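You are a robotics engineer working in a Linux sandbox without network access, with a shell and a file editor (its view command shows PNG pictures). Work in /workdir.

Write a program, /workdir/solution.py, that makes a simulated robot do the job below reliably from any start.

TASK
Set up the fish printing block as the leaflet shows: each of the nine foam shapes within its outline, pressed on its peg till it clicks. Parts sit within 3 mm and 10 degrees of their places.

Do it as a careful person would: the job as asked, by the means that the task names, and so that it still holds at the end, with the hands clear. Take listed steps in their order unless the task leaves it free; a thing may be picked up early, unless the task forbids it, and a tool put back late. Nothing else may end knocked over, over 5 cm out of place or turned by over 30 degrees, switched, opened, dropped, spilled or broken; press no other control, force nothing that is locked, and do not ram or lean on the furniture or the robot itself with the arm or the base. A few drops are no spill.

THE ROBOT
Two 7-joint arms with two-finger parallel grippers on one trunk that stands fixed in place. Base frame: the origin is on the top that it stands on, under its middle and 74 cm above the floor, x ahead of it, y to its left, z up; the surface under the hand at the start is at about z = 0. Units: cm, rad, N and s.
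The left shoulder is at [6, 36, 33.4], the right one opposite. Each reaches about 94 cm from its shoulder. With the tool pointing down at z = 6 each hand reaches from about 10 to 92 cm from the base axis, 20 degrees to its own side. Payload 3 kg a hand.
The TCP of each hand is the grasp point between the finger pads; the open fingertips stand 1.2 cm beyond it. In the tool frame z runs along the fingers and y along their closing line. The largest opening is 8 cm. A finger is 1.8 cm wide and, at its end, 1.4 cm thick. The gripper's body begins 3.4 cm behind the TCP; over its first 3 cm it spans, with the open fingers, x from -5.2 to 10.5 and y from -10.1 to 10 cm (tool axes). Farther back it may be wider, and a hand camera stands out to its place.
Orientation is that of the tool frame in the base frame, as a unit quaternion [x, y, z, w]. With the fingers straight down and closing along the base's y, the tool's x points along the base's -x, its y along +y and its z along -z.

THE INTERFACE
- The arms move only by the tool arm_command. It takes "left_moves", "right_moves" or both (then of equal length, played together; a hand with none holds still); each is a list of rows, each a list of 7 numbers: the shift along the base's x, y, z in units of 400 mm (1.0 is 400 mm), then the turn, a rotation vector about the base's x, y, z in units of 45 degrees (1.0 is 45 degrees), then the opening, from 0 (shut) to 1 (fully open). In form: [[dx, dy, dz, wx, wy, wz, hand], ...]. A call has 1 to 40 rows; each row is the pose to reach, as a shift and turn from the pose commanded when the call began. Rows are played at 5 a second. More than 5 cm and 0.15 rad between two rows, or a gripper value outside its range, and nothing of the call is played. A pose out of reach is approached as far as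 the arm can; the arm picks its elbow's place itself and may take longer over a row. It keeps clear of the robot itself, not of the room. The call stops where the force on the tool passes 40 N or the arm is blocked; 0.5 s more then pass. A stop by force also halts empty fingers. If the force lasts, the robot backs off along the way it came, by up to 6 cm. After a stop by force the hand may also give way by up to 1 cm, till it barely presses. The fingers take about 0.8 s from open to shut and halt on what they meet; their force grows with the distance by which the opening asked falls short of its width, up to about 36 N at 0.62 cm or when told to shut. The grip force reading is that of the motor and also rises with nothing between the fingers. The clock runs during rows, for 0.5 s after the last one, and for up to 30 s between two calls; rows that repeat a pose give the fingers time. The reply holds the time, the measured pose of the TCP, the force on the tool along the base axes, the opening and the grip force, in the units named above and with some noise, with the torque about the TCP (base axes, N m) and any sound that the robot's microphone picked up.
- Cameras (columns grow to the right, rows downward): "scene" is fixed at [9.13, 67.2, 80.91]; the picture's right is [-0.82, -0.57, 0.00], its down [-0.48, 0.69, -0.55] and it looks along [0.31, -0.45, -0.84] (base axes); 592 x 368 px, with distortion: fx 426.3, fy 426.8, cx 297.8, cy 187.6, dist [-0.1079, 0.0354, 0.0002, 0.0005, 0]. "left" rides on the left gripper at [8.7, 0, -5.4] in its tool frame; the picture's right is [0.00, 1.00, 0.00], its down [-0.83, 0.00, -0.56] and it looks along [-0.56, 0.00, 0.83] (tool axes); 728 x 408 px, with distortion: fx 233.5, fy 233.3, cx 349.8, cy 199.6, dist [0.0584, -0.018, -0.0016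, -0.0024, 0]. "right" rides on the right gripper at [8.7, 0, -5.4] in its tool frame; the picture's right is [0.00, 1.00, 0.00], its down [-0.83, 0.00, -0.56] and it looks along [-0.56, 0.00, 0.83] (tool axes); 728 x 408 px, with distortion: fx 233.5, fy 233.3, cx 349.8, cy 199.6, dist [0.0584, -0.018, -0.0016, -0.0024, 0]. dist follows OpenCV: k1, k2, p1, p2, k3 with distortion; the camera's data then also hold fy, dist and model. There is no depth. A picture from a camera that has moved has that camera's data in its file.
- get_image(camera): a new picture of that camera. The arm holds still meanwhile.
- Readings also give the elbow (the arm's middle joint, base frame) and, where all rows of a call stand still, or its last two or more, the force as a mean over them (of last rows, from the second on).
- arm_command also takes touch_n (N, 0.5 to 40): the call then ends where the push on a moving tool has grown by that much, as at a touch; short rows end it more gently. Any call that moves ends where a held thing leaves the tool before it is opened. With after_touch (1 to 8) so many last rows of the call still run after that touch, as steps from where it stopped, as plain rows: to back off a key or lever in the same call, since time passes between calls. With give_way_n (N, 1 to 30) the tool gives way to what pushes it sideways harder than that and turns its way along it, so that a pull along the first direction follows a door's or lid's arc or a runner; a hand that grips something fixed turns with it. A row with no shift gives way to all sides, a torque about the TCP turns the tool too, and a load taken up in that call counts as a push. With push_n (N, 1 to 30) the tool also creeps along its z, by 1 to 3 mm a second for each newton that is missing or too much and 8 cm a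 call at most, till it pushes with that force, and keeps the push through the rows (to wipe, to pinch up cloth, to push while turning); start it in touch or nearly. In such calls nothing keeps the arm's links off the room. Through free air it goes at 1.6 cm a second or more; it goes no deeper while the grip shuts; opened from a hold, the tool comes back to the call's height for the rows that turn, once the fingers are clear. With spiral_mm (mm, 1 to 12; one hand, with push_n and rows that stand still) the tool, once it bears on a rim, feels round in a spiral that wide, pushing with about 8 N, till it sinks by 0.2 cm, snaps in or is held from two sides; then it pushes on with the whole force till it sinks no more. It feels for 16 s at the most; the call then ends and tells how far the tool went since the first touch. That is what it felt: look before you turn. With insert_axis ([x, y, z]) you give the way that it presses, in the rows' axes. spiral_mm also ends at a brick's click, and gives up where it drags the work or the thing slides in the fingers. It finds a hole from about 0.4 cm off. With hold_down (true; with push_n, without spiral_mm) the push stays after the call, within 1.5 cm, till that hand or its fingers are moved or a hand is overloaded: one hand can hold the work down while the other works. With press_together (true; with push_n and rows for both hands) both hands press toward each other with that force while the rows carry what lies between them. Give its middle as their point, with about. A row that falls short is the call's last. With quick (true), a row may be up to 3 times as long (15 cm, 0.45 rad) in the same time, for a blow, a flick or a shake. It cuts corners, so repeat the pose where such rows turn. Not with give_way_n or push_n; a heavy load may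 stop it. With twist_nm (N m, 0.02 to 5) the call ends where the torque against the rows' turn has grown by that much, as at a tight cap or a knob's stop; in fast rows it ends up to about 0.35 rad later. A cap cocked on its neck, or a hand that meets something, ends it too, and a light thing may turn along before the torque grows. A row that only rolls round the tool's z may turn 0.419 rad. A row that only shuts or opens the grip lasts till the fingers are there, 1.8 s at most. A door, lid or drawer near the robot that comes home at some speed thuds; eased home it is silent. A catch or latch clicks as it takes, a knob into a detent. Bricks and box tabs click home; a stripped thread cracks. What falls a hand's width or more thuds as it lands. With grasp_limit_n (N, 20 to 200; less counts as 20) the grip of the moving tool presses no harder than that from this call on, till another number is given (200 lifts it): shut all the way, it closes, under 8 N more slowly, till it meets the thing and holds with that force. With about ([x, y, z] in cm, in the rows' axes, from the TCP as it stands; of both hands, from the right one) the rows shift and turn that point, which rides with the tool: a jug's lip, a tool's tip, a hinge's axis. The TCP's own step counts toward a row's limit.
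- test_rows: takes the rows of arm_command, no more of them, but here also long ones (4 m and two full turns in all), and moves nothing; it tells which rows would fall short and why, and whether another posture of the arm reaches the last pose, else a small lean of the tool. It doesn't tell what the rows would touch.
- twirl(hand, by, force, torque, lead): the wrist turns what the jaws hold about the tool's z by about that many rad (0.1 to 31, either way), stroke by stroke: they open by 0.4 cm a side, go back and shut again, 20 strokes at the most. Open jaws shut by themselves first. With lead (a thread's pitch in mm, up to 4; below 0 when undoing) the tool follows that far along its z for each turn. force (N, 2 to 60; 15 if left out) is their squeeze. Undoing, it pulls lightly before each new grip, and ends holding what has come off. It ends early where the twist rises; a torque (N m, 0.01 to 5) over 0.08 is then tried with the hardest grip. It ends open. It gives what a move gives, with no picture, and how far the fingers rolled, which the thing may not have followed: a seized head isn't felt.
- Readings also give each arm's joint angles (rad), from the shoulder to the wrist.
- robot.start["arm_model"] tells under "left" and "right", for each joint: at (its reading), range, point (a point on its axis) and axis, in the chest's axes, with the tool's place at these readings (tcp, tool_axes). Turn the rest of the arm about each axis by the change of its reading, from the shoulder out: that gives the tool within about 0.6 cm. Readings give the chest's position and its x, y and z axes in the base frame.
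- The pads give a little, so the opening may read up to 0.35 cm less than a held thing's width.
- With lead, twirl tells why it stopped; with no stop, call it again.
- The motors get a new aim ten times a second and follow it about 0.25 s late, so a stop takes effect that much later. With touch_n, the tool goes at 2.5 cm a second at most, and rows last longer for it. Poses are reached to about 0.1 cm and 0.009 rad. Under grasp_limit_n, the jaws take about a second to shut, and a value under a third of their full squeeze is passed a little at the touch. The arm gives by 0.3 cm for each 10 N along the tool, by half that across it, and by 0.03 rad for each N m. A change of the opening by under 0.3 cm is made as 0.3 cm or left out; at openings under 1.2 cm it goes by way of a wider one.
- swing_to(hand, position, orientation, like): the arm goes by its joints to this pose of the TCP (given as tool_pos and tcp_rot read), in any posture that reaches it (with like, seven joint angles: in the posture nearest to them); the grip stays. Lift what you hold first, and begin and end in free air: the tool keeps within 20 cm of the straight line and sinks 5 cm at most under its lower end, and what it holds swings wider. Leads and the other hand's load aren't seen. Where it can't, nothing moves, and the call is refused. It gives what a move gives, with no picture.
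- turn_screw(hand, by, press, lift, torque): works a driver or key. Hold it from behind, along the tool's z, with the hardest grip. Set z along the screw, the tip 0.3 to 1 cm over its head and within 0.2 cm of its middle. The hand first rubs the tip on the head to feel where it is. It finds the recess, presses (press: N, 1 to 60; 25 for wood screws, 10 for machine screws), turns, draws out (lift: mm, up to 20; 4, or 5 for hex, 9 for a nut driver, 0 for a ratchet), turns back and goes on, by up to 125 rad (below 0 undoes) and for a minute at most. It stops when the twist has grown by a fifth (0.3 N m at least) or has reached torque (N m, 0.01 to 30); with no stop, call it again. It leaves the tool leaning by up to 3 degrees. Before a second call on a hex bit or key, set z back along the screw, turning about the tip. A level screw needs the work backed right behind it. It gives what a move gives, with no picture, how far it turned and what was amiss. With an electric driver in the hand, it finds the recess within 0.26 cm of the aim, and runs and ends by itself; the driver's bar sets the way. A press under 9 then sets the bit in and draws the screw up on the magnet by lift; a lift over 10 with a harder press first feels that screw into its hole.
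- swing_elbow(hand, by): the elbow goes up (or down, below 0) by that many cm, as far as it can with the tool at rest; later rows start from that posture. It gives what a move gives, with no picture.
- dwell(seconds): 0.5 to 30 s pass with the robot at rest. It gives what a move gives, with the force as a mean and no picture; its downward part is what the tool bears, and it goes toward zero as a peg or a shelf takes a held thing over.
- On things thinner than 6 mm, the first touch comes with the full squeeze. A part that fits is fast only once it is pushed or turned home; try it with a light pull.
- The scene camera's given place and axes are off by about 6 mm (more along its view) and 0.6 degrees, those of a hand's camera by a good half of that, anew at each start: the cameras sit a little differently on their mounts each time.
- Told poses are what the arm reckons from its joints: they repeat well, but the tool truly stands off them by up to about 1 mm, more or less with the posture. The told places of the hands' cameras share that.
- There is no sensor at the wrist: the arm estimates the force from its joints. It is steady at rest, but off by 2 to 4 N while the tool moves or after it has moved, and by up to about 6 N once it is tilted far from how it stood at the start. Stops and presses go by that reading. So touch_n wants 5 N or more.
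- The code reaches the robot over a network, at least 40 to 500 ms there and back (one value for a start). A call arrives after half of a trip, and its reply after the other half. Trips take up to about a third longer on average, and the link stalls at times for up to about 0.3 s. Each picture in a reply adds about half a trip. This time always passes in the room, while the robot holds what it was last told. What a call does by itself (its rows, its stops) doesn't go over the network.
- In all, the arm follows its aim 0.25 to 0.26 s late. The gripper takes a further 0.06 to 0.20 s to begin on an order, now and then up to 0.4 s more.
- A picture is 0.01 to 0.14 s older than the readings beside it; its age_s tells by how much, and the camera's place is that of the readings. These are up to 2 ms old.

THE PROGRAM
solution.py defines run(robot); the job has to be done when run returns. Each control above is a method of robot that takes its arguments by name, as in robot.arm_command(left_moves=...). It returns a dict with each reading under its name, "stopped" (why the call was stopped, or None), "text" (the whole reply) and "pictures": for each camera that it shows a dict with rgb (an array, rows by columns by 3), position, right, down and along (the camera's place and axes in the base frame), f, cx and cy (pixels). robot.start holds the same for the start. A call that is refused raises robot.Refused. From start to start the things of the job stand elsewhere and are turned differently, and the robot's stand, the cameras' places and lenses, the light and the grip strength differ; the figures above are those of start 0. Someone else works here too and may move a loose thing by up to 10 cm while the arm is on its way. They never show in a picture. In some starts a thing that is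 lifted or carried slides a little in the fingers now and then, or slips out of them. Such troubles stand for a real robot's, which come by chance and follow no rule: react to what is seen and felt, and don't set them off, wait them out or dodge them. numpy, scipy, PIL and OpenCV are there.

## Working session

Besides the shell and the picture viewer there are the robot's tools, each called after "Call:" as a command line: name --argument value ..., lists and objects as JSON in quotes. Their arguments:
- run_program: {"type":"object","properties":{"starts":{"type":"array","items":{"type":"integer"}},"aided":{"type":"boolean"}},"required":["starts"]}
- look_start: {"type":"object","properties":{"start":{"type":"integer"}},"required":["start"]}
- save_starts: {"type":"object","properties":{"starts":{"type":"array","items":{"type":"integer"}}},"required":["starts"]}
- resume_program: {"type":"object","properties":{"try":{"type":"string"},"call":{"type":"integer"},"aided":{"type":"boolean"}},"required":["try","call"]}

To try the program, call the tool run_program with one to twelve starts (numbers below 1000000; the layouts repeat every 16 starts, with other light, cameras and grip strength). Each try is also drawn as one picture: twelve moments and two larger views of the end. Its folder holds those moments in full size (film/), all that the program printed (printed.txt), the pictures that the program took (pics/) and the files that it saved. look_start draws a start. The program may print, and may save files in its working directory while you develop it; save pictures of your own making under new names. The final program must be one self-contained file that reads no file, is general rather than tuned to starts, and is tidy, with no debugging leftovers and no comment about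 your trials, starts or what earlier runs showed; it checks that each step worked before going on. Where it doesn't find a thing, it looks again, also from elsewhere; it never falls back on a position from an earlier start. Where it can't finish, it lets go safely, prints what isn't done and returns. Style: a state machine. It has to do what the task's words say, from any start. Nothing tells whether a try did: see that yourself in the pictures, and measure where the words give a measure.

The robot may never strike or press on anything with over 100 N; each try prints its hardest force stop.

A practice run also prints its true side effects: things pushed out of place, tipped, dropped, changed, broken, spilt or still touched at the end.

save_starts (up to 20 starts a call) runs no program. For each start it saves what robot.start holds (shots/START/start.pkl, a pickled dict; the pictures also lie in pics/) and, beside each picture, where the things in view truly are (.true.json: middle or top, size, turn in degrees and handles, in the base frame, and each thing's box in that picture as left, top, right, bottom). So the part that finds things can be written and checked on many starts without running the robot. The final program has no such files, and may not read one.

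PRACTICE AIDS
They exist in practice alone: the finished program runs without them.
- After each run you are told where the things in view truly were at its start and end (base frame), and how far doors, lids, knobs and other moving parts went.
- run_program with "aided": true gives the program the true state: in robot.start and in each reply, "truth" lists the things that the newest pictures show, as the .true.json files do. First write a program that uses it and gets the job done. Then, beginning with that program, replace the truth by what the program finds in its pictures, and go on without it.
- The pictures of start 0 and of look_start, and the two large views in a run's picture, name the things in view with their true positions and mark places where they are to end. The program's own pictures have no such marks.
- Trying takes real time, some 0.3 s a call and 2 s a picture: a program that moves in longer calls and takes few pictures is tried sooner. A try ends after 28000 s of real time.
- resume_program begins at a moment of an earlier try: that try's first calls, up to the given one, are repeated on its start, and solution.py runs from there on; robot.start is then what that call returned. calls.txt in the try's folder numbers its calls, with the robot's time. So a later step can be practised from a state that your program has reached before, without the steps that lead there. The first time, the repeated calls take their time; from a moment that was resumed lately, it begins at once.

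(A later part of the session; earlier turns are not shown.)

```bash
cd /workdir; cat dev/p4_plan.py
```

```text
# ---------------------------------------------------------------------------------------------
# Planning
# ---------------------------------------------------------------------------------------------

STAND_BALLS = np.array([(0, 0, 3, 5.5), (2, 0, 11, 5.5), (-5, 0, 17, 5.0), (-12, 0, 25, 5.0)])
TIP_HEIGHT = 0.45
RELEASE_HEIGHT = 0.45
RELEASE_OPENING = 0.6
PICK_HOVER, PUT_HOVER = 10.0, 7.0
LEANS = (-0.35, 0.0, 0.3, 0.6, 0.9)
# A plan that costs less than this is good enough.
EASY = 4.5
# A pad's face as a grid (x and z of the tool), with one more ring of points around it.
PAD_GRID = np.stack(np.meshgrid(np.linspace(-1.2, 1.2, 9), np.linspace(-0.9, 1.5, 9)), -1)


@dataclass(eq=False)
class Part:
    """A foam shape where it was last seen."""
    shape: Shape
    pose: np.ndarray
    sure: bool = True

    @property
    def middle(self):
        return carry(self.pose, self.shape.middle)

    @property
    def upright(self):
        return tilt_of(self.pose) < 0.06

    def distance(self, other):
        return np.linalg.norm(self.middle[:2] - other.middle[:2])


@dataclass(eq=False)
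class Grip:
    """The tool's pose in a shape's frame and the shape's width between the pads. A firm one will do for the peg."""
    tool: np.ndarray
    width: float
    cost: float
    firm: bool = True


@dataclass(eq=False)
class Stance:
    """An arm's posture for a tool pose, and the one from which it comes down to it."""
    tool: np.ndarray
    joints: np.ndarray
    above: np.ndarray
    cost: float


@dataclass(eq=False)
class Plan:
    """How to take a part, and where to bring it: on its peg, or aside to be taken anew."""
    arm: Arm
    part: Part
    grip: Grip
    opening: float
    pick: Stance
    put: Stance
    aside: bool = False


def tip_depth(lean):
    """How far the fingertips reach below the TCP."""
    return FINGER_REACH * np.cos(lean) + FINGER_WIDTH / 2 * abs(np.sin(lean))


def pinch(shape, tool):
    """Centres a tool pose on the shape. Gives it, the width held, and how badly the pads meet the shape."""
    normals = shape.normals @ tool[:3, :3]
    slopes = np.where(np.abs(normals[:, 1]) < 1e-6, 1e-6, normals[:, 1])
    bounds = (shape.offsets - shape.normals @ tool[:3, 3] - PAD_GRID @ normals[:, ::2].T) / slopes
    highs, lows = bounds[..., slopes > 0].min(-1), bounds[..., slopes < 0].max(-1)
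    widths = highs - lows
    met = np.pad(widths[1:-1, 1:-1] > 0, 1)
    if met.sum() < 10:
        return tool, 0.0, np.inf
    high, low = highs[met].max(), lows[met].min()
    skew = high - low - widths[met].max()
    slants = np.array([highs[widths > 0].max() - high, low - lows[widths > 0].min()]) / 0.3
    return tool @ flat_pose(y=(high + low) / 2), high - low, 2 * skew + 14 * slants @ slants + 2 * (1 - met.sum() / 49)


def firm_grips(shape, leans=(0.0,)):
    """The shape's own grips, for when it lies flat and the right way up."""
    grips = []
    for rank, (direction, shift) in enumerate(shape.grips):
        for flip, lean in product((0, np.pi), leans):
            position = (0, shift, TIP_HEIGHT + tip_depth(lean) - 0.45 * abs(np.sin(lean)))
            tool, width, _ = pinch(shape, flat_pose(yaw=np.radians(direction)) @ tool_pose(position, flip - np.pi / 2, lean))
            grips.append(Grip(tool, width, 0.5 * rank + 4 * abs(lean)))
    return grips


def release_lean(shape, tool):
    """The lean at which to let go of a gripped shape so that it ends the most nearly flat and upright, with a cost."""
    def cost(lean):
        pose = tool_pose((0, 0, 0), 0, lean) @ inverse(tool)
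        face = shape.resting_face(pose)
        return 12 * (1 + face[2]) + 8 * np.arccos(np.clip(-pose[2, :3] @ face, -1, 1)) + abs(lean)

    return min((cost(lean), lean) for lean in np.arange(LEANS[0], LEANS[-1] + 0.01, 0.05))


def makeshift_grips(part):
    """Grips for a part that lies any way up. Those cost the least that let the hand turn it upright."""
    shape, floor = part.shape, part.shape.lowest(part.pose)
    axis = part.pose[:3, 2] if abs(part.pose[2, 2]) < 0.9 else part.pose[:3, 0]
    grips = []
    for yaw, lean in product(np.arctan2(axis[1], axis[0]) + np.arange(24) * np.pi / 12, LEANS):
        turning, _ = release_lean(shape, inverse(part.pose) @ tool_pose((0, 0, 0), yaw, lean))
        for shift, height in product((0.0, -0.9, 0.9), (0.3, 0.9, 1.5, 2.3)):
            position = (*part.middle[:2] + shift * np.array([np.cos(yaw), np.sin(yaw)]), floor + height + tip_depth(lean))
            tool, width, flaw = pinch(shape, inverse(part.pose) @ tool_pose(position, yaw, lean))
            if flaw < 6 and width < FULL_OPENING - 0.8:
                grips.append(Grip(tool, width, 1 + flaw + turning + abs(lean) + 0.3 * abs(shift), firm=False))
    return grips


def finger_room(tool, width, opening, obstacles):
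    """How near the fingers come to any of the obstacles (polygon, top) while they open or shut."""
    lean = np.arctan2(-tool[2, 0], -tool[2, 2])
    flat = flat_pose(*tool[:2, 3], yaw=np.arctan2(-tool[0, 1], tool[1, 1]))
    tip = tool[2, 3] - tip_depth(lean)
    room = 3.0
    for polygon, top in obstacles:
        height = top - tip
        if height > -0.1 and polygon_distance(polygon, tool[:2, 3]) < 10:
            half = FINGER_WIDTH / 2 + 0.1 * max(height - 1.7, 0) + max(height, 1.0) * abs(np.tan(lean))
            outer = opening / 2 + FINGER_THICKNESS + 0.72 * max(height - 1.7 * np.cos(lean), 0)
            for near, far in ((width / 2, outer), (-outer, -width / 2)):
                room = min(room, polygon_gap(footprint(flat, rectangle(-half, half, near, far)), polygon))
    return room


def ball_gap(middles, radii, other_middles, other_radii):
    squares = ((middles ** 2).sum(-1)[..., None] + (other_middles ** 2).sum(-1)[..., None, :]
               - 2 * middles @ other_middles.swapaxes(-1, -2))
    return (np.sqrt(np.maximum(squares, 0)) - radii[:, None] - other_radii).min((-1, -2))


def prism_of(points):
    """The outline and the top of a low thing."""
    return points[hull_of(points), :2], points[:, 2].max()


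class Table:
    """What is known of the things on the table, and the ways for the arms among them."""

    def __init__(self, arms):
        self.arms = arms
        self.leaflet = None
        self.block = None
        self.loose = []
        self.covered = []
        self.random = np.random.default_rng(0)

    # What is where

    @property
    def level(self):
        return self.block[2, 3] - BOARD_HEIGHT

    def leaflet_distance(self, points):
        x, y, z = np.moveaxis(carry(inverse(self.leaflet), points), -1, 0)
        front = (LEAFLET_LEAN * z - x) / np.hypot(1, LEAFLET_LEAN)
        return np.max([front, x - LEAFLET_DEPTH, np.abs(y) - LEAFLET_WIDTH / 2, z - LEAFLET_HEIGHT], axis=0)

    def loose_prisms(self, but=None):
        return [prism_of(carry(part.pose, part.shape.corners)) for part in self.loose if part is not but]

    def obstacles(self, but=None):
        """Outlines and tops of the low things."""
        things = self.loose_prisms(but) + [(footprint(self.block, BOARD), self.block[2, 3])]
        peg = rectangle(*PEG_WIDTH * np.array([-0.5, 0.5, -0.5, 0.5]))
        for place in PLACES:
            outline, height = (place.outline, THICKNESS) if place in self.covered else (peg + place.peg, PEG_HEIGHT)
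            things.append((footprint(self.block, outline), self.block[2, 3] + height))
        return things

    def patches(self, view, shape):
        """The patches in a picture that may be a loose part of this shape, each with its spot on the table."""
        found = []
        for patch in patches_of(view, shape, [self.block @ place.pose for place in self.covered if place.shape is shape]):
            x, y, _ = spot = view.on_plane(patch.middle, self.level + THICKNESS / 2)
            within = WORK_AREA[0] < x < WORK_AREA[1] and WORK_AREA[2] < y < WORK_AREA[3]
            on_leaflet = self.leaflet_distance(np.linspace(view.eye, spot, 60)).min() < 0.6
            if within and not on_leaflet and patch.area > 0.8 * view.scale_at(spot) ** 2:
                found.append((patch, spot))
        return found

    def sightings(self, view, shape):
        """The loose parts of a shape that a picture shows, the best first."""
        found = []
        for patch, _ in self.patches(view, shape):
            spot = view.on_plane(patch.middle, self.block[2, 3] + THICKNESS / 2)
            on_block = polygon_distance(footprint(self.block, BOARD), spot) < 0
            pose = fit_lying(view, shape, patch, self.level + BOARD_HEIGHT * on_block)
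            found.append((silhouette_error(view, shape, pose, patch) + (on_block or not patch.whole), pose))
        return [Part(shape, pose, error < 1) for error, pose in sorted(found, key=lambda item: item[0]) if error < 8]

    def observe(self, view):
        """Brings the loose parts up to date with a picture."""
        loose = []
        for shape in SHAPES:
            count = sum(place.shape is shape and place not in self.covered for place in PLACES)
            seen = self.sightings(view, shape) if count else []
            known = sorted((part for part in self.loose if part.shape is shape),
                           key=lambda part: -min((part.distance(other) for other in seen), default=0))
            kept = []
            for part in sorted(seen + known, key=lambda part: not part.sure):
                if all(part.distance(other) > 2.4 for other in kept):
                    kept.append(part)
            loose += kept[:count]
        self.loose = loose

    # Where an arm can be

    def clearance(self, arm, joints, travelling=False, other_parked=False):
        """How far an arm keeps from the robot and the room, in a posture or an array of them."""
        balls = arm.chain.balls(joints)
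        other = next(other for other in self.arms if other is not arm)
        fixed = np.vstack([other.chain.balls(other.rest if other_parked else other.joints), STAND_BALLS[:, :3]])
        moving, radii = balls[..., LOWER_ARM, :], RADII[LOWER_ARM]
        bottoms = moving[..., 2] - radii
        gaps = [0.6 * ball_gap(moving, radii, fixed, np.r_[RADII, STAND_BALLS[:, 3] - 1.0]),
                ball_gap(balls[..., WRIST_AND_HAND, :], RADII[WRIST_AND_HAND], balls[..., UPPER_ARM, :], RADII[UPPER_ARM])]
        if self.leaflet is None:
            gaps.append(bottoms.min(-1) - LEAFLET_HEIGHT)
        else:
            gaps.append((self.leaflet_distance(moving) - radii).min(-1) - 1.0)
        if travelling:
            gaps.append(bottoms.min(-1) - BOARD_HEIGHT - THICKNESS - 1.0)
        elif self.block is not None:
            heights = bottoms - self.level - 0.3
            for polygon, top in self.loose_prisms() + [(footprint(self.block, BOARD), self.block[2, 3] + THICKNESS)]:
                heights = np.minimum(heights, np.maximum(bottoms - top, polygon_distance(polygon, moving) - radii - 0.5))
            gaps.append(5 * heights[..., :-1].min(-1))
        return np.min(gaps, axis=0)

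    def stance(self, arm, tool, rise=0.0):
        """The best posture for a tool pose that the arm can also leave straight upward, or None."""
        postures = arm.chain.postures(tool)
        if len(postures) == 0 or arm.balks_at(tool):
            return None
        clearances = self.clearance(arm, postures, other_parked=True)
        costs = arm.chain.awkwardness(postures) + 0.3 * np.maximum(3 - clearances, 0) ** 2
        for index in [index for index in np.argsort(costs) if clearances[index] > 0.3][:4]:
            above = arm.chain.follow(postures[index], raised(tool, rise))
            if above is not None and arm.chain.leeway(above) > 0.9:
                if self.clearance(arm, np.linspace(postures[index], above, 4), other_parked=True).min() > 0.3:
                    return Stance(tool, postures[index], above, costs[index])
        return None

    def route(self, arm, goal, roundabout=False):
        """Postures between which the arm can swing freely to the goal, or None."""
        start = arm.joints
        at_start, at_goal = self.clearance(arm, np.array([start, goal]), travelling=True) - 0.3

        def free(first, last):
            way = np.linspace(*np.broadcast_arrays(first, last), 20)
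            need = np.minimum(at_start + 3 * np.abs(way - start)[..., :6].max(-1),
                              at_goal + 3 * np.abs(way - goal)[..., :6].max(-1))
            return (self.clearance(arm, way, travelling=True) >= np.minimum(need, 3.0)).all(0)

        if not roundabout and free(start, goal):
            return [goal]
        for spread in (0.15, 0.3, 0.5, 0.8, 0.8)[roundabout:]:
            shares = self.random.uniform(0.1, 0.9, (120, 1))
            vias = start + shares * (goal - start) + self.random.normal(0, spread, (120, 7))
            vias = vias[(arm.chain.leeway(vias) > 1) & (self.clearance(arm, vias, travelling=True) > 3)]
            vias = vias[free(start, vias) & free(vias, goal)] if len(vias) else vias
            if len(vias):
                lengths = np.linalg.norm(vias - start, axis=1) + np.linalg.norm(vias - goal, axis=1)
                return [vias[lengths.argmin()], goal]
        return None

    # How a part can be taken and put

    def opening_for(self, part, grip, tool):
        """The opening that leaves the fingers the most room on both sides, and that room."""
        obstacles = self.obstacles(but=part)
        openings = np.minimum(grip.width + np.array([2.4, 1.6, 1.1, 0.7]), FULL_OPENING)
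        rooms = [min((opening - grip.width) / 2, finger_room(tool, grip.width, opening, obstacles))
                 for opening in openings]
        return openings[np.argmax(rooms)], max(rooms)

    def picks(self, arm, part, grip):
        """The ways to take a part with a grip: (cost, opening, stance)."""
        for turn in part.shape.turns if grip.firm else [0.0]:
            tool = part.pose @ flat_pose(yaw=turn) @ grip.tool
            opening, room = self.opening_for(part, grip, tool)
            stance = self.stance(arm, tool, PICK_HOVER) if room > 0.15 else None
            if stance:
                yield stance.cost + grip.cost + 3 * max(0.8 - room, 0), opening, stance

    def puts(self, arm, place, grip):
        """The ways to set a part on its peg with a grip: (cost, stance)."""
        neighbours = [(footprint(self.block, other.outline), self.block[2, 3] + THICKNESS) for other in self.covered]
        for turn in place.shape.turns:
            tool = self.block @ place.pose @ flat_pose(z=RELEASE_HEIGHT, yaw=turn) @ grip.tool
            room = finger_room(tool, grip.width, grip.width + RELEASE_OPENING, neighbours)
            stance = self.stance(arm, tool, PUT_HOVER) if room > 0.1 else None
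            if stance:
                yield stance.cost + 2 * max(0.8 - room, 0), stance

    def direct_plan(self, part, place):
        """The cost of the best plan that brings a part straight to its peg, and that plan."""
        best = (np.inf, None)
        for arm, grip in product(self.arms, firm_grips(part.shape) if part.upright else []):
            puts = list(self.puts(arm, place, grip))
            for (pick_cost, opening, pick), (put_cost, put) in product(self.picks(arm, part, grip) if puts else (), puts):
                cost = pick_cost + put_cost + 0.15 * np.linalg.norm(pick.joints - put.joints)
                cost += 0.3 * np.linalg.norm(arm.pose[:3, 3] - pick.tool[:3, 3]) / 50
                if cost < best[0]:
                    best = (cost, Plan(arm, part, grip, opening, pick, put))
        return best

    def takings(self, part, count):
        """The best ways to take a part so as to move it aside: (cost, arm, grip, opening, stance)."""
        grips = makeshift_grips(part) + (firm_grips(part.shape, LEANS[:-1]) if part.upright else [])
        options = []
        for grip in sorted(grips, key=lambda grip: grip.cost):
            if len(options) == count and grip.cost + 1 > options[-1][0]:
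                break
            options += [(cost, arm, grip, opening, pick) for arm in self.arms
                        for cost, opening, pick in self.picks(arm, part, grip)]
            options = sorted(options, key=lambda option: option[0])[:count]
        return options

    def free_spots(self, part, near):
        """Bare places within both arms' reach, the best first."""
        spots = np.array(list(product(np.arange(20.0, 54, 3), np.arange(-36.0, 37, 3))))
        room = np.min([polygon_distance(polygon, spots) for polygon, _ in self.obstacles(but=part)]
                      + [self.leaflet_distance(at_height(spots, 0.0)) - 4], axis=0)
        reach = np.array([np.linalg.norm(spots - arm.chain.shoulder[:2], axis=1) for arm in self.arms])
        costs = (4 * np.maximum(8.5 - room, 0) + 2 * np.maximum(np.abs(reach - 54) - 19, 0).sum(0)
                 + 0.2 * np.linalg.norm(spots - near[:2], axis=1))
        return [spots[index] for index in np.argsort(costs) if room[index] > 5.0]

    def onward_cost(self, part, pose, place):
        """The cost of going on with a part let go in that pose: to its peg, or a quarter turn nearer upright."""
        before, part.pose = part.pose, part.shape.settled(pose, self.level)
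        if part.upright:
            cost = self.direct_plan(part, place)[0] if place else 0.0
        else:
            cost = min((option[0] - 12 * (1 - part.pose[2, 2]) + 3.5 for option in self.takings(part, 1)), default=np.inf)
        part.pose = before
        return min(cost, 20.0)

    def put_aside(self, arm, part, grip, joints, place=None):
        """A stance to lay a part on the bare table (or None), after the cost of going on from there."""
        _, lean = release_lean(part.shape, grip.tool)
        depth = max(-part.shape.lowest(tool_pose((0, 0, 0), 0, lean) @ inverse(grip.tool)), tip_depth(lean) + 0.1)
        best = (np.inf, None)
        for spot in self.free_spots(part, arm.chain.forward(joints)[0][:3, 3])[:40:4]:
            tools = [tool_pose((*spot, self.level + depth), yaw, lean) for yaw in np.arange(8) * np.pi / 4]
            stances = [self.stance(arm, tool, PICK_HOVER) for tool in tools if self.opening_for(part, grip, tool)[1] > 0.35]
            for stance in sorted(filter(None, stances), key=lambda s: s.cost + 0.3 * np.linalg.norm(s.joints - joints))[:3]:
                cost = self.onward_cost(part, stance.tool @ inverse(grip.tool), place)
                if cost < best[0]:
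                    best = (cost, stance)
                if cost < EASY:
                    return best
        return best

    def aside_plan(self, part, place=None):
        """The cost of the best plan that moves a part to a better spot, and that plan."""
        for cost, arm, grip, opening, pick in self.takings(part, 4):
            onward, put = self.put_aside(arm, part, grip, pick.joints, place)
            if put:
                return cost + onward + 1.5, Plan(arm, part, grip, opening, pick, put, aside=True)
        return np.inf, None

    def plan_for(self, parts, place):
        """The next plan that serves to bring one of these parts to the place, or None."""
        plans = [self.direct_plan(part, place) for part in parts]
        if min(cost for cost, _ in plans) > EASY:
            plans += [self.aside_plan(part, place) for part in parts]
        _, plan = min(plans, key=lambda item: item[0])
        for neighbour in self.loose:
            if plan is None and neighbour not in parts and min(map(neighbour.distance, parts)) < 8:
                plan = self.aside_plan(neighbour)[1]
        return plan
```

```bash
cd /workdir; head -c 29000 dev/p5_job.py
```

```text
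# ---------------------------------------------------------------------------------------------
# The job
# ---------------------------------------------------------------------------------------------

# How far a fit may shift (x, y, z) and turn (about x, y, z) a pose.
LYING = (1.0, 1.0, 0, 0, 0, 0.2)
FREE = (0.3, 0.3, 0.3, 0.1, 0.1, 0.1)
BLOCK_DRIFT = (0.5, 0.5, 0.05, 0.001, 0.001, 0.02)
BLOCK_UNKNOWN = (1.0, 1.0, 1.0, 0.01, 0.01, 0.05)

# Views of a thing: distance, yaw and tilt in degrees. Views of the table: spot (y is outward), distance, tilt.
CALIBRATION_VIEWS = [(21, 0, 34), (17, -60, 10), (17, 60, 10), (16, 0, 0)]
EXAMINING_VIEWS = [(22, 0, 34), (21, -80, 0), (21, 80, 0), (21, 180, 0), (21, 0, 0), (24, -130, 10), (24, 130, 10)]
SURVEY_VIEWS = [((48, 14), 50, 0), ((28, 18), 48, 34)]
FURTHER_VIEWS = [((45, 35), 45, 15), ((25, 0), 42, 34), ((52, 0), 45, 10), ((30, 45), 42, 34), ((62, 38), 40, 20)]

CARRY_HEIGHT = BOARD_HEIGHT + THICKNESS + 1.3
SWING_HEIGHT = 11.5
NUDGES = [(0, 0), (0, 0), (0.14, 0), (-0.14, 0), (0, 0.14), (0, -0.14)]
PRESS_FORCE = 30.0
MOST_EFFORT = 16


class Job:
    """A state machine: each state is a method that returns the next state."""

    def __init__(self, robot):
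        self.link = Link(robot)
        self.arms = [Arm(self.link, side) for side in ("left", "right")]
        self.table = Table(self.arms)
        self.views = {arm: [] for arm in self.arms}
        self.to_do = list(PLACES)
        self.pressed = []
        self.effort = 0
        self.inspections = 0
        self.plan = None
        self.held = None
        self.goal = None
        self.nudges = []

    def run(self):
        state = self.clear_hands
        while state:
            self.state_name = state.__name__  # DEV
            self.note(state.__name__)  # DEV
            try:
                state = state()
            except Setback as setback:
                self.note(f"Setback in {state.__name__}: {setback}")
                self.effort += 1
                state = self.recover if self.effort < 2 * MOST_EFFORT and state != self.finish else None
        missing = [place.shape.name for place in PLACES if place not in self.table.covered]
        self.note("Not done: " + ", ".join(missing) if missing else "All nine shapes are pressed home.")

    def note(self, text):
        print(f"{self.link.readings['t']:6.1f} s  {text}")

    @property
    def place(self):
        return self.to_do[0]

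    @property
    def held_part(self):
        return Part(self.plan.part.shape, self.arm.pose @ self.held, sure=False)

    # Moving about

    @staticmethod
    def checked(reply):
        if reply["stopped"]:
            raise Setback(reply["stopped"])
        return reply

    def reach(self, tool, **options):
        """Moves in a straight line, and makes sure that the tool arrives."""
        self.checked(self.arm.move(tool, **options))
        if not self.arm.is_at(tool):
            raise Setback("the arm fell short")

    def swing(self, end):
        """Swings to a posture in short legs. Gives whether the robot took the last one."""
        legs = int(np.max(np.abs(end - self.arm.joints) / (1.2, 1.0, 1.2, 1.0, 1.2, 1.2, 2.5))) + 1
        for joints in np.linspace(self.arm.joints, end, legs + 1)[1:]:
            try:
                taken = self.checked(self.arm.swing(joints))
            except Refusal:
                taken = None
        return taken is not None

    def travel(self, goal):
        for roundabout in (False, True, True):
            route = self.table.route(self.arm, goal, roundabout)
            if route and all(self.swing(end) for end in route):
                return
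        raise Setback("no free way")

    def travel_over(self, stance, move):
        """Goes above a stance, and keeps in mind if it cannot."""
        try:
            move(stance.above)
        except Setback:
            if self.held is None or self.arm.opening > 1.0:
                self.arm.unreached.append(stance.tool)
            raise

    def level_way(self, goal, height):
        """Poses for a level carry at that height to under a posture's pose, or None if the way is not free."""
        arm = self.arm
        way = np.linspace(arm.joints, goal, 121)
        poses = arm.chain.forward(way)[0]
        poses[:, :2, 3] += np.linspace(arm.pose[:2, 3] - poses[0, :2, 3], np.zeros(2), len(way))
        poses[:, 2, 3] = height
        postures = [arm.chain.follow(joints, pose) for joints, pose in zip(way[::6], poses[::6])]
        if any(joints is None for joints in postures) or np.ptp(poses[:, 2, :3], axis=0).max() > 0.25:
            return None
        clearances = self.table.clearance(arm, np.array(postures))
        if clearances.min() < min(2.0, clearances[0] - 0.3, clearances[-1] - 0.3):
            return None
        steps = [max(np.linalg.norm(b[:3, 3] - a[:3, 3]) / 3.0, np.linalg.norm(turn_of(inverse(a) @ b)) / 0.1)
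                 for a, b in zip(poses, poses[1:])]
        return poses[np.r_[np.searchsorted(np.cumsum(steps), np.arange(1, sum(steps))) + 1, len(way) - 1]]

    def lift(self):
        """Raises the held part just clear of all that is on the table."""
        part = self.held_part
        tops = [top + 1.0 for _, top in self.table.loose_prisms()]
        self.checked(self.arm.rise(max([self.table.level + CARRY_HEIGHT] + tops) - part.shape.lowest(part.pose)))

    def glide(self, goal):
        """Carries a part low and level to under a posture's pose where the way allows it; else swings there."""
        arm = self.arm
        rows = self.level_way(goal, arm.pose[2, 3])
        if rows is not None:
            for stretch in np.array_split(rows, len(rows) // 22 + 1):
                self.checked(arm.play([arm.twist_to(pose) for pose in stretch]))
                if not arm.is_at(stretch[-1], 1.0, 0.05):
                    break
            at_ease = arm.chain.awkwardness(arm.joints) < arm.chain.awkwardness(goal) + 1.5
            if arm.is_at(rows[-1]) and at_ease and self.table.clearance(arm, arm.joints) > 1.0:
                return
        self.note("no glide" if rows is None else "glide fell short")  # DEV
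        self.checked(arm.rise(SWING_HEIGHT - arm.pose[2, 3]))
        self.travel(goal)

    def park(self):
        if np.abs(self.arm.joints - self.arm.rest).max() > 0.3:
            self.travel(self.arm.rest)

    def use(self, arm):
        if arm is not self.arm:
            self.park()
            self.arm = arm
        if self.table.block is not None:
            self.table.block[2, 3] = arm.level + BOARD_HEIGHT

    def arms_for(self, point):
        """The arms that may go to look at a point, the better one first."""
        if self.held is not None:
            return [self.arm]
        return sorted(self.arms, key=lambda arm: abs(np.linalg.norm(point[:2] - arm.chain.shoulder[:2]) - 48)
                      - 15 * (arm is self.arm))

    # Looking

    def look_at(self, point, distance, yaw=0, tilt=34):
        """A picture of a point from about the given side, or None if the arm cannot look there."""
        away = unit(np.r_[point[:2] - self.arm.chain.shoulder[:2], 0])
        for shift, turn in ((0, 0), (0, 25), (0, -25), (4, 0), (-4, 0), (4, 30), (4, -30), (8, 0), (-8, 0), (14, 0)):
            tool = viewing_pose(point + shift * away, distance, np.radians(yaw + turn), np.radians(tilt))
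            stance = self.table.stance(self.arm, tool)
            if stance and stance.cost < 2.5 and self.table.route(self.arm, stance.joints):
                self.travel_over(stance, self.travel)
                return self.arm.look()
        return None

    def overview(self, spot, distance, tilt):
        return self.look_at(np.array([spot[0], spot[1] * self.arm.outward, 0.0]), distance, tilt=tilt)

    def track_block(self, view):
        """Measures the block's pose anew. Gives whether it shows near where it was."""
        marks = BlockMarks(self.table.covered)
        pose = marks.track(view, self.table.block, BLOCK_DRIFT)
        if pose is None:
            pose = marks.track(view, marks.search(view, self.table.block, 1.5)[1], BLOCK_DRIFT)
        if pose is not None:
            self.note(f"block moved {(inverse(self.table.block) @ pose)[:3, 3].round(2)}")  # DEV
            self.table.block = flat_pose(*pose[:3, 3], yaw_of(pose))
        return pose is not None

    def lock_on_block(self, view, rough):
        """The block's pose from a rough one that may be a half turn off, or None."""
        marks = BlockMarks(self.table.covered)
        _, pose = max((marks.search(view, rough @ flat_pose(yaw=turn), 2.0) for turn in (0, np.pi)),
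                      key=lambda result: result[0])
        return marks.track(view, pose, BLOCK_DRIFT if self.arm.calibrated else BLOCK_UNKNOWN)

    def measure_held(self, view):
        """Measures how the part sits in the hand. Gives whether it shows there."""
        part = self.held_part
        share, pose = best_fit([view], part.shape, [raised(part.pose, -slide) for slide in (0, 0.3, 0.6)], FREE)
        self.note(f"held: share {share:.2f} {(inverse(part.pose) @ pose)[:3, 3].round(2)} {np.degrees(turn_of(inverse(part.pose) @ pose)).round(1)}")  # DEV
        if share > 0.3:
            self.held = inverse(self.arm.pose) @ pose
        return share > 0.3

    def sits_well(self):
        return poses_agree(self.plan.part.shape.turned_like(self.held, inverse(self.plan.grip.tool)),
                           inverse(self.plan.grip.tool), 0.9, 0.2)

    def is_on_peg(self, part):
        off = part.shape.turned_like(inverse(self.table.block @ self.place.pose) @ part.pose, np.eye(4))
        return np.linalg.norm(off[:2, 3]) < 0.35 and off[2, 3] < PEG_HEIGHT - 0.15 and np.linalg.norm(turn_of(off)) < 0.2

    def part_at_place(self):
        seated = Part(self.place.shape, self.table.block @ self.place.pose)
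        return min((part for part in self.table.loose if part.shape is seated.shape), key=seated.distance)

    # States: getting ready

    def clear_hands(self):
        for arm in self.arms:
            arm.move(raised(flat_pose(-3) @ arm.pose, max(LEAFLET_HEIGHT + 11 - arm.pose[2, 3], 0)))
        return self.survey

    def survey(self):
        for viewpoints in [SURVEY_VIEWS] + [[viewpoint] for viewpoint in FURTHER_VIEWS]:
            for arm in self.arms[::-1]:
                self.use(arm)
                self.views[arm] += filter(None, (self.overview(*viewpoint) for viewpoint in viewpoints))
            views = [view for arm in self.arms[::-1] for view in self.views[arm]]
            self.table.leaflet = find_leaflet([view for view in views if view.pose[0, 2] > 0.3])
            block = next((pose for pose in map(find_block, views[::-1]) if pose is not None), None)
            if self.table.leaflet is not None and block is not None:
                self.table.block = block
                for arm in self.arms:
                    arm.table_tint = np.mean([view.table_tint for view in self.views[arm]], axis=0)
                return self.calibrate
        self.note("The block or the leaflet was not found.")
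        return self.finish

    def calibrate(self):
        """Fits a hand camera's mount to pictures of the block from several sides."""
        arm = next((arm for arm in [self.arm] + self.arms if not arm.calibrated), None)
        if arm is None:
            return self.choose
        self.use(arm)
        views, poses = [], []
        for count, viewpoint in enumerate(CALIBRATION_VIEWS, 1):
            view = self.look_at(self.table.block[:3, 3], *viewpoint)
            pose = self.lock_on_block(view, self.table.block) if view else None
            if pose is not None:
                views.append(view)
                poses.append(pose)
            if len(views) < count - 1:
                raise Setback("the block does not show where it was")
        mount, block, misfit = calibrate(views, poses, BlockMarks(), arm.mount)
        self.note(f"mount {(inverse(arm.mount) @ mount)[:3, 3].round(2)} level {block[2, 3] - BOARD_HEIGHT:.2f} misfit {misfit:.2f} views {len(views)}")  # DEV
        if misfit > 0.7:
            raise Setback("the pictures of the block do not agree")
        arm.mount, arm.level, arm.calibrated, self.table.block = mount, block[2, 3] - BOARD_HEIGHT, True, block
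        for view in self.views[arm] + views:
            view.pose = view.tool @ mount
            self.table.observe(view)
        return self.calibrate

    def locate(self):
        """Finds the block anew, from far and then from near."""
        last = self.table.block[:3, 3]
        for arm in self.arms_for(last):
            self.use(arm)
            for shift, distance in (((0, 0), 38), ((0, 12), 46), ((0, -12), 46), ((8, 0), 50)):
                far = self.look_at(last + (*shift, 0), distance)
                rough = find_block(far) if far else None
                near = self.look_at(rough[:3, 3], *CALIBRATION_VIEWS[0]) if rough is not None else None
                pose = self.lock_on_block(near, raised(rough, arm.level)) if near else None
                if pose is None:
                    continue
                self.note(f"block found {(inverse(self.table.block) @ pose)[:3, 3].round(2)}")  # DEV
                self.table.block = flat_pose(*pose[:2, 3], arm.level + BOARD_HEIGHT, yaw_of(pose))
                if self.held is not None:
                    return self.lay_aside
                for view in (far, near) if arm.calibrated else ():
                    self.table.observe(view)
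                return self.calibrate
        raise Setback("the block is nowhere to be seen")

    # States: fetching a part

    def choose(self):
        if not self.to_do:
            return self.inspect
        self.effort += 1
        if self.effort > MOST_EFFORT:
            return self.leave_out
        parts = [part for part in self.table.loose if part.shape is self.place.shape]
        if not parts:
            return self.search
        if not all(part.sure for part in parts):
            return self.examine
        if any(map(self.is_on_peg, parts)):
            return self.return_to_peg
        self.plan = self.table.plan_for(parts, self.place)
        if self.plan is None:
            for part in parts:
                part.sure = False
            raise Setback(f"no way to take the {self.place.shape.name}")
        self.note(f"{self.plan.part.shape.name}: {self.plan.arm.side} aside {self.plan.aside} at {self.plan.part.pose[:3, 3].round(1)} grip {self.plan.grip.cost:.1f} leans {np.arctan2(-self.plan.pick.tool[2, 0], -self.plan.pick.tool[2, 2]):.2f} {np.arctan2(-self.plan.put.tool[2, 0], -self.plan.put.tool[2, 2]):.2f}")  # DEV
        return self.approach

    def search(self):
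        for viewpoints in (SURVEY_VIEWS[::-1], FURTHER_VIEWS):
            for arm in sorted(self.arms, key=lambda arm: arm is not self.arm):
                self.use(arm)
                for view in filter(None, (self.overview(*viewpoint) for viewpoint in viewpoints)):
                    self.table.observe(view)
                    if any(part.shape is self.place.shape for part in self.table.loose):
                        return self.choose
        self.effort += MOST_EFFORT // 2
        raise Setback(f"the {self.place.shape.name} is nowhere to be seen")

    def examine(self):
        """Looks at a part from several sides to learn how it lies."""
        shape = self.place.shape
        part = next(part for part in self.table.loose if part.shape is shape and not part.sure)
        views, patches = [], []
        for arm, viewpoint in product(self.arms_for(part.middle), EXAMINING_VIEWS):
            if len(views) < 4 - (arm is not self.arm):
                self.use(arm)
                view = self.look_at(part.middle, *viewpoint)
                for patch, _ in sorted(self.table.patches(view, shape) if view else [],
                                       key=lambda found: np.linalg.norm(found[0].middle - view.project(part.middle)))[:1]:
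                    if np.linalg.norm(patch.middle - view.project(part.middle)) < 5 * view.scale_at(part.middle):
                        views.append(view)
                        patches.append(patch)
        self.table.loose.remove(part)
        if len(views) < 2:
            raise Setback(f"the {shape.name} is no longer where it was")
        share, pose = fit_tumbled(views, shape, patches)
        self.note(f"examined: views {len(views)} share {share:.2f} at {carry(pose, shape.middle).round(2)} tilt {np.degrees(tilt_of(pose)):.0f} low {shape.lowest(pose):.2f}")  # DEV
        if share < 0.3:
            raise Setback(f"it does not show how the {shape.name} lies")
        resting = shape.settled(pose, self.table.level)
        self.table.loose.append(Part(shape, resting if poses_agree(pose, resting, 0.3, 0.07) else pose))
        return self.choose

    def approach(self):
        """Goes above the part and measures once more where it lies."""
        plan, table, shape = self.plan, self.table, self.plan.part.shape
        self.use(plan.arm)
        self.travel_over(plan.pick, self.travel)
        if self.arm.opening < plan.opening - 0.3:
            self.arm.set_opening(FULL_OPENING)
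        view = self.arm.look()
        table.loose.remove(plan.part)
        table.observe(view)
        part = min((part for part in table.loose if part.shape is shape), key=plan.part.distance, default=None)
        if part is None or part.distance(plan.part) > 3.0:
            self.note(f"The {shape.name} is no longer where it was.")
            return self.choose
        if plan.part.upright and abs(plan.part.pose[2, 3] - table.level) < 0.4:
            starts = [flat_pose(*pose[:2, 3], table.level, yaw_of(pose)) for pose in (part.pose, plan.part.pose)]
            share, pose = best_fit([view], shape, starts, LYING)
            part.sure = share > 0.55
        else:
            share, pose = fit_edges([view], shape, plan.part.pose, FREE)
            part.sure = share > 0.3 and poses_agree(pose, plan.part.pose, 0.8, 0.25)
            pose = plan.part.pose
        part.sure &= socket_doubt(view, shape, pose) < 0.6
        self.note(f"lying: sure {part.sure} share {share:.2f} socket {socket_doubt(view, shape, pose):.2f}")  # DEV
        if not part.sure:
            return self.choose
        part.pose = shape.turned_like(pose, plan.pick.tool @ inverse(plan.grip.tool))
        tool = part.pose @ plan.grip.tool
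        plan.opening, room = table.opening_for(part, plan.grip, tool)
        joints = self.arm.chain.follow(plan.pick.joints, tool)
        if not poses_agree(tool, plan.pick.tool, 2.0, 0.3) or room < 0.1 or joints is None or table.clearance(self.arm, joints) < 0:
            return self.choose
        plan.part, plan.pick.tool = part, tool
        return self.grasp

    def grasp(self):
        arm, plan = self.arm, self.plan
        top = carry(plan.part.pose, plan.part.shape.corners)[:, 2].max()
        arm.asked_opening = plan.opening
        self.reach(raised(plan.pick.tool, max(top + 3.0 - plan.pick.tool[2, 3], 3.0)))
        plan.part.sure = False
        self.reach(plan.pick.tool, step=0.8, touch_n=10)
        arm.set_opening(0.0)
        if not (plan.grip.width - 0.5 if plan.grip.firm else 1.2) < arm.opening < plan.grip.width + 0.5:
            raise Setback(f"the fingers shut to {arm.opening:.1f} cm, not {plan.grip.width:.1f}")
        self.held = inverse(arm.pose) @ plan.part.pose
        self.table.loose.remove(plan.part)
        self.nudges = list(NUDGES)
        return self.carry

    def carry(self):
        self.lift()
        self.travel_over(self.plan.put, self.glide)
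        return self.set_down if self.plan.aside else self.align

    def set_down(self):
        arm, tool = self.arm, self.plan.put.tool
        for _ in range(3):
            if arm.pose[2, 3] > tool[2, 3] + 0.8 and arm.opening > 1.0:
                arm.move(tool, step=0.5, touch_n=7)
        return self.let_go

    def let_go(self):
        part = self.held_part
        self.arm.set_opening(min(self.arm.opening + 1.0, FULL_OPENING))
        self.held = None
        part.pose = part.shape.settled(part.pose, self.table.level)
        part.sure = part.upright
        self.table.loose.append(part)
        self.checked(self.arm.rise(PICK_HOVER))
        return self.choose

    # States: fitting a part

    def tool_over_peg(self, height):
        return raised(self.goal, height) @ inverse(self.held)

    def align(self):
        """Brings the socket over the peg, by pictures that show both the part and the block."""
        arm = self.arm
        for _ in range(4):
            view = arm.look()
            if not self.measure_held(view) or not self.sits_well():
                raise Setback("the part has slid too far in the fingers")
            if not self.track_block(view):
                self.note("The block is no longer where it was.")
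                self.checked(arm.rise(SWING_HEIGHT - arm.pose[2, 3]))
                return self.locate
            self.goal = self.place.shape.turned_like(self.table.block @ self.place.pose, self.held_part.pose)
            tool = self.tool_over_peg(THICKNESS + 0.5)
            if arm.is_at(raised(tool, 0.5), 0.7, 0.04):
                return self.lower
            self.reach(raised(tool, 0.5))
        raise Setback("the part does not come to rest over its peg")

    def lower(self):
        arm = self.arm
        nudge = flat_pose(*arm.pose[:2, :2] @ self.nudges.pop(0))
        self.reach(nudge @ self.tool_over_peg(THICKNESS + 0.5))
        self.reach(nudge @ self.tool_over_peg(PEG_HEIGHT + 0.4), step=0.5)
        self.checked(arm.move(nudge @ self.tool_over_peg(RELEASE_HEIGHT), step=0.15))
        gap = self.held_part.pose[2, 3] - self.goal[2, 3]
        self.note(f"lowered {(inverse(self.goal) @ self.held_part.pose)[:3, 3].round(2)} push {arm.push:.1f}")  # DEV
        if gap > PEG_HEIGHT - 0.08:
            if not self.nudges:
                raise Setback("the part does not go on its peg")
            self.reach(raised(arm.pose, THICKNESS + 1.0 - gap), step=1.0)
            return self.align
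        arm.set_opening(arm.opening + RELEASE_OPENING)
        self.table.loose.append(self.held_part)
        self.held = None
        self.reach(raised(arm.pose, 2.0), step=1.0)
        arm.asked_opening = FULL_OPENING
        self.reach(raised(arm.pose, 4.0))
        return self.check_seat

    def return_to_peg(self):
        """Goes above a part that already sits on its peg."""
        options = [(cost, arm, put) for arm, grip in product(self.arms, firm_grips(self.place.shape))
                   for cost, put in self.table.puts(arm, self.place, grip)]
        if not options:
            raise Setback("no way to the peg")
        _, arm, put = min(options, key=lambda option: option[0] + (option[1] is not self.arm))
        self.use(arm)
        self.travel_over(put, self.travel)
        arm.set_opening(FULL_OPENING)
        self.part_at_place().sure = False
        if not self.track_block(arm.look()):
            raise Setback("the block is no longer where it was")
        return self.press

    def check_seat(self):
        view, place = self.arm.look(), self.place
        if not self.track_block(view):
            raise Setback("the block is no longer where it was")
        self.note(f"seat: {shows_at(view, place.shape, raised(self.table.block @ place.pose, 0.1)):.2f}")  # DEV
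        if shows_at(view, place.shape, raised(self.table.block @ place.pose, 0.1)) < 0.75:
            raise Setback("the part is not on its peg")
        return self.press

    def press(self):
        """Presses on the part's top with shut fingers, step by step, till it clicks."""
        arm = self.arm
        top = tool_pose(carry(self.table.block @ self.place.pose, (0, 0, THICKNESS + FINGER_REACH)), yaw_of(arm.pose @ DOWN))
        arm.asked_opening = 0.0
        self.reach(raised(top, 2.0), step=0.7)
        heard = [arm.move(top, step=0.3, touch_n=10).get("heard")]
        if arm.pose[2, 3] - top[2, 3] > PEG_HEIGHT - 0.08:
            raise Setback("the part stands on top of its peg")
        for _ in range(14):
            if any(heard) or arm.push > PRESS_FORCE or self.link.readings["stopped"] and len(heard) > 1:
                break
            heard.append(arm.play([np.array([0, 0, -0.16, 0, 0, 0])]).get("heard"))
        height = arm.pose[2, 3] - top[2, 3]
        self.note(f"pressed: {heard[-1]} push {arm.push:.1f} height {height:.2f}")  # DEV
        arm.move(raised(arm.pose, 1.5), step=0.5)
        arm.asked_opening = FULL_OPENING
        arm.rise(top[2, 3] + PUT_HOVER - arm.pose[2, 3])
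        pressed_before = self.place in self.pressed
        self.pressed.append(self.place)
        if height > 0.3 or not (any(heard) or pressed_before):
            raise Setback("the part has not clicked home")
        self.table.loose.remove(self.part_at_place())
        self.table.covered.append(self.to_do.pop(0))
        self.effort = 0
        return self.choose

    # States: setbacks and the end

    def recover(self):
        """Gets the hand out into the open, with the part if it still has it."""
        arm = self.arm
        if self.held is not None and arm.opening > 1.0:
            return self.lay_aside
        if arm.asked_opening == 0 and arm.opening > 1.0:
            arm.set_opening(min(arm.opening + RELEASE_OPENING, FULL_OPENING))
        self.held = None
        arm.rise(max(SWING_HEIGHT + 3 - arm.pose[2, 3], 1.0))
        arm.set_opening(FULL_OPENING)
        if self.table.block is None:
            return self.survey if self.effort < MOST_EFFORT else self.finish
        if arm.calibrated:
            self.table.observe(arm.look())
        return self.locate if self.effort < MOST_EFFORT else self.leave_out

    def lay_aside(self):
        """Takes the held part to the bare table; failing that, lowers it where it is."""
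        arm, plan = self.arm, self.plan
        self.effort += 1
        if self.effort <= MOST_EFFORT + 2:
            grip = Grip(inverse(self.held), arm.opening, 0.0)
            _, put = self.table.put_aside(arm, plan.part, grip, arm.joints, self.place)
            if put:
                plan.put, plan.aside = put, True
                return self.carry
        arm.move(raised(arm.pose, self.table.level - plan.part.shape.lowest(self.held_part.pose)), step=0.5, touch_n=7)
        return self.let_go

    def leave_out(self):
        if not self.to_do or not all(arm.calibrated for arm in self.arms):
            return self.finish
        self.note(f"The {self.to_do.pop(0).shape.name} is left out.")
        self.effort = 0
        return self.choose

    def inspect(self):
        """Looks over the block; a shape that is not in its outline is taken up again."""
        self.inspections += 1
        view = self.look_at(self.table.block[:3, 3], 24)
        if view is None or not self.track_block(view):
            if self.inspections > 3:
                return self.finish
            raise Setback("the block is no longer where it was")
        self.note(" ".join(f"{shows_at(view, place.shape, self.table.block @ place.pose):.2f}" for place in PLACES))  # DEV
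        for place in list(self.table.covered):
            if shows_at(view, place.shape, self.table.block @ place.pose) < 0.7:
                self.note(f"The {place.shape.name} does not show in its outline.")
                self.table.covered.remove(place)
        if self.inspections < 3:
            self.to_do = [place for place in PLACES if place not in self.table.covered]
            self.table.observe(view)
        return self.choose if self.to_do else self.finish

    def finish(self):
        self.park()


def run(robot):
    Job(robot).run()
```

```bash
cd /workdir; tail -c +29001 dev/p5_job.py; cat dev/rec.py; cat dev/u10.py; cat dev/t8.py
```

```text
import pickle, copy, numpy as np
class Rec:
    """Wraps the robot, records everything."""
    def __init__(s, robot, verbose=False):
        s.r = robot; s.start = robot.start; s.Refused = robot.Refused; s.log = []; s.verbose = verbose; s.job = None; s.snaps = {}; s.hook = None
    def snap(s, side):
        J = s.job
        if J is None: return None
        import main as m
        a = next(a for a in J.arms if a.side == side); T = J.table
        return copy.deepcopy(dict(state=getattr(J, 'state_name', ''), side=side, tool=a.pose, joints=a.joints, opening=a.opening, mount=a.mount, tint=a.table_tint, level=a.level, held=J.held, goal=J.goal,
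            block=T.block, leaflet=T.leaflet, covered=[m.PLACES.index(p) for p in T.covered], place=m.PLACES.index(J.to_do[0]) if J.to_do else None,
            loose=[(m.SHAPES.index(p.shape), p.pose, p.sure) for p in T.loose], t=J.link.readings['t']))
    def __getattr__(s, name):
        def f(**kw):
            if s.hook: s.hook(name, kw)
            try: r = getattr(s.r, name)(**kw)
            except s.Refused as e:
                print('   REFUSED', name, e); s.log.append((name, kw, str(e))); raise
            s.log.append((name, kw, r)); i = len(s.log) - 1
            if name == 'get_image':
                if kw['camera'] != 'scene': s.snaps[i] = s.snap(kw['camera'])
                print('   pic', i)
            elif name != 'test_rows':
                h = kw.get('hand') or ('left' if 'left_moves' in kw else 'right')
                extra = {k: (v[:70] if isinstance(v, str) else v) for k, v in r.items() if k not in s.start and 'allow' not in k and 'mean force' not in k and k != 'stops so far'}
                if s.verbose or extra: print('  ', i, name[:5], h[0], 't', r['t'], r[h + '_tool_pos'], 'F', r[h + '_ft_force'], 'op', r[h + '_opening'], r[h + '_grip_force'], extra or '')
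            return r
        return f
    def save(s):
        pickle.dump((s.start, s.log), open('log.pkl', 'wb')); pickle.dump(s.snaps, open('snaps.pkl', 'wb'))
import pickle,numpy as np,sys,glob
np.set_printoptions(precision=2,suppress=True,linewidth=220)
import main as m
class R: pass
rows=[]
for run in sorted(glob.glob('/workdir/runs/01[3-9]*/log.pkl')+glob.glob('/workdir/runs/0[2-9]*/log.pkl')):
    s,l=pickle.load(open(run,'rb'))
    if 'arm_model' not in s: continue
    r0=R(); r0.start=s; link=m.Link(r0); arms={h:m.Arm(link,h) for h in ('left','right')}
    seen=set()
    for i,(n,k,r) in enumerate(l):
        if n=='swing_to' and 'like' in k:
            a=arms[k['hand']]; o=arms['left' if a.side=='right' else 'right']
            key=tuple(np.round(k['like'],1))
            if key not in seen: rows.append(dict(refused=isinstance(r,str),run=run[14:25],i=i,side=a.side,start=a.joints,like=np.array(k['like']),other=o.joints,end=None if isinstance(r,str) else np.array(r[a.side+'_joint angles']),pos=np.array(k['position']),chain=a.chain,ochain=o.chain))
            seen.add(key)
        if not isinstance(r,str): link.readings.update(r)
pickle.dump(rows,open('swings.pkl','wb'))
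def pairs(x,n=3):
    b=x['chain'].balls(x['like']); f=np.vstack([x['ochain'].balls(x['other']),m.STAND_BALLS[:,:3],b[:9]]); rf=np.r_[m.RADII,m.STAND_BALLS[:,3],m.RADII[:9]]
    d=np.linalg.norm(b[:,None]-f,axis=2)-m.RADII[:,None]-rf; d[:9]=99; d[:17,-9:]=99
    return [(int(i),int(j),float(round(d[i,j],1))) for i,j in zip(*np.unravel_index(np.argsort(d.ravel())[:n],d.shape))]
print(len(m.RADII))
for x in sorted(rows,key=lambda x:pairs(x)[0][2]):
    if x['refused'] or pairs(x)[0][2]<3.2: print('REF' if x['refused'] else 'ok ',x['run'],x['i'],x['side'][0],x['pos'].round(),x['like'],pairs(x),'' if x['refused'] else np.abs(x['end']-x['like']).max().round(2))
from t4 import *
class R: pass
def world(s):
    st,pics,tr=load(s); r=R(); r.start=st; link=Link(r); arms=[Arm(link,h) for h in ('left','right')]; T=Table(arms)
    for a in arms: put(link,a,a.rest)
    L=[t for t in tr if 'leaflet' in t['name']][0]; T.leaflet=flat_pose(*L['centre'][:2],0,np.radians(L['yaw']+90))@flat_pose(-19.3/2)
    B=[t for t in tr if t['name']=='printing block'][0]; T.block=flat_pose(*B['centre'][:2],2.6,np.radians(B['yaw']))
    T.loose=[Part(NAMES[t['name']],shape_pose(t)) for t in tr if t['name'] in NAMES]
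    return link,T
def put(link,a,q):
    P=a.chain.forward(q)[0]
    link.readings[a.side+'_joint angles']=q; link.readings[a.side+'_tool_pos']=P[:3,3]; link.readings[a.side+'_tcp_rot']=Rotation.from_matrix(P[:3,:3]).as_quat()
def lean(t): return np.arctan2(-t[2,0],-t[2,2])
if __name__=='__main__':
  for s in map(int,sys.argv[1:]) if sys.argv[1:] else range(16,32):
    link,T=world(s); t0=time.time(); print('---',s,T.block[:2,3].round(),len(T.loose))
    J=Job.__new__(Job); J.table=T; J.link=link; J.arms=T.arms
    for pl in PLACES:
      for k in range(3):
        parts=[p for p in T.loose if p.shape is pl.shape]
        t1=time.time(); p=T.plan_for(parts,pl); t1=time.time()-t1
        if p is None: print('   NO PLAN',pl.shape.name,parts[0].pose[:2,3].round()); part=parts[0]; break
        a=p.arm; J.arm=a; part=p.part
        r1=T.route(a,p.pick.above); put(link,a,p.pick.joints)
        up=raised(p.pick.tool,CARRY_HEIGHT); q=a.chain.follow(p.pick.joints,up); put(link,a,q)
        T.loose.remove(part); rows=J.level_way(p.put.above,up[2,3]); r2=T.route(a,p.put.above); put(link,a,p.put.above); r3=T.route(a,a.rest); put(link,a,a.rest)
        c=p.pick.cost+p.put.cost+p.grip.cost
        if c>2 or p.aside or None in (r1,r2,r3) or rows is None or t1>2: print('  ',pl.shape.name,part.shape.name,part.pose[:2,3].round(),a.side,'aside' if p.aside else '','c %.1f %.1f %.1f'%(p.pick.cost,p.put.cost,p.grip.cost),'%.1fs'%t1,'lean %.1f %.1f'%(lean(p.pick.tool),lean(p.put.tool)),[r and len(r) for r in (r1,r2,r3)],'glide',None if rows is None else len(rows),p.put.tool[:2,3].round())
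        if not p.aside: break
        part.pose=part.shape.settled(p.put.tool@inverse(p.grip.tool),0); T.loose.append(part)
      if part in T.loose: T.loose.remove(part)
      T.covered.append(pl)
    print('   %.1fs'%(time.time()-t0))
```

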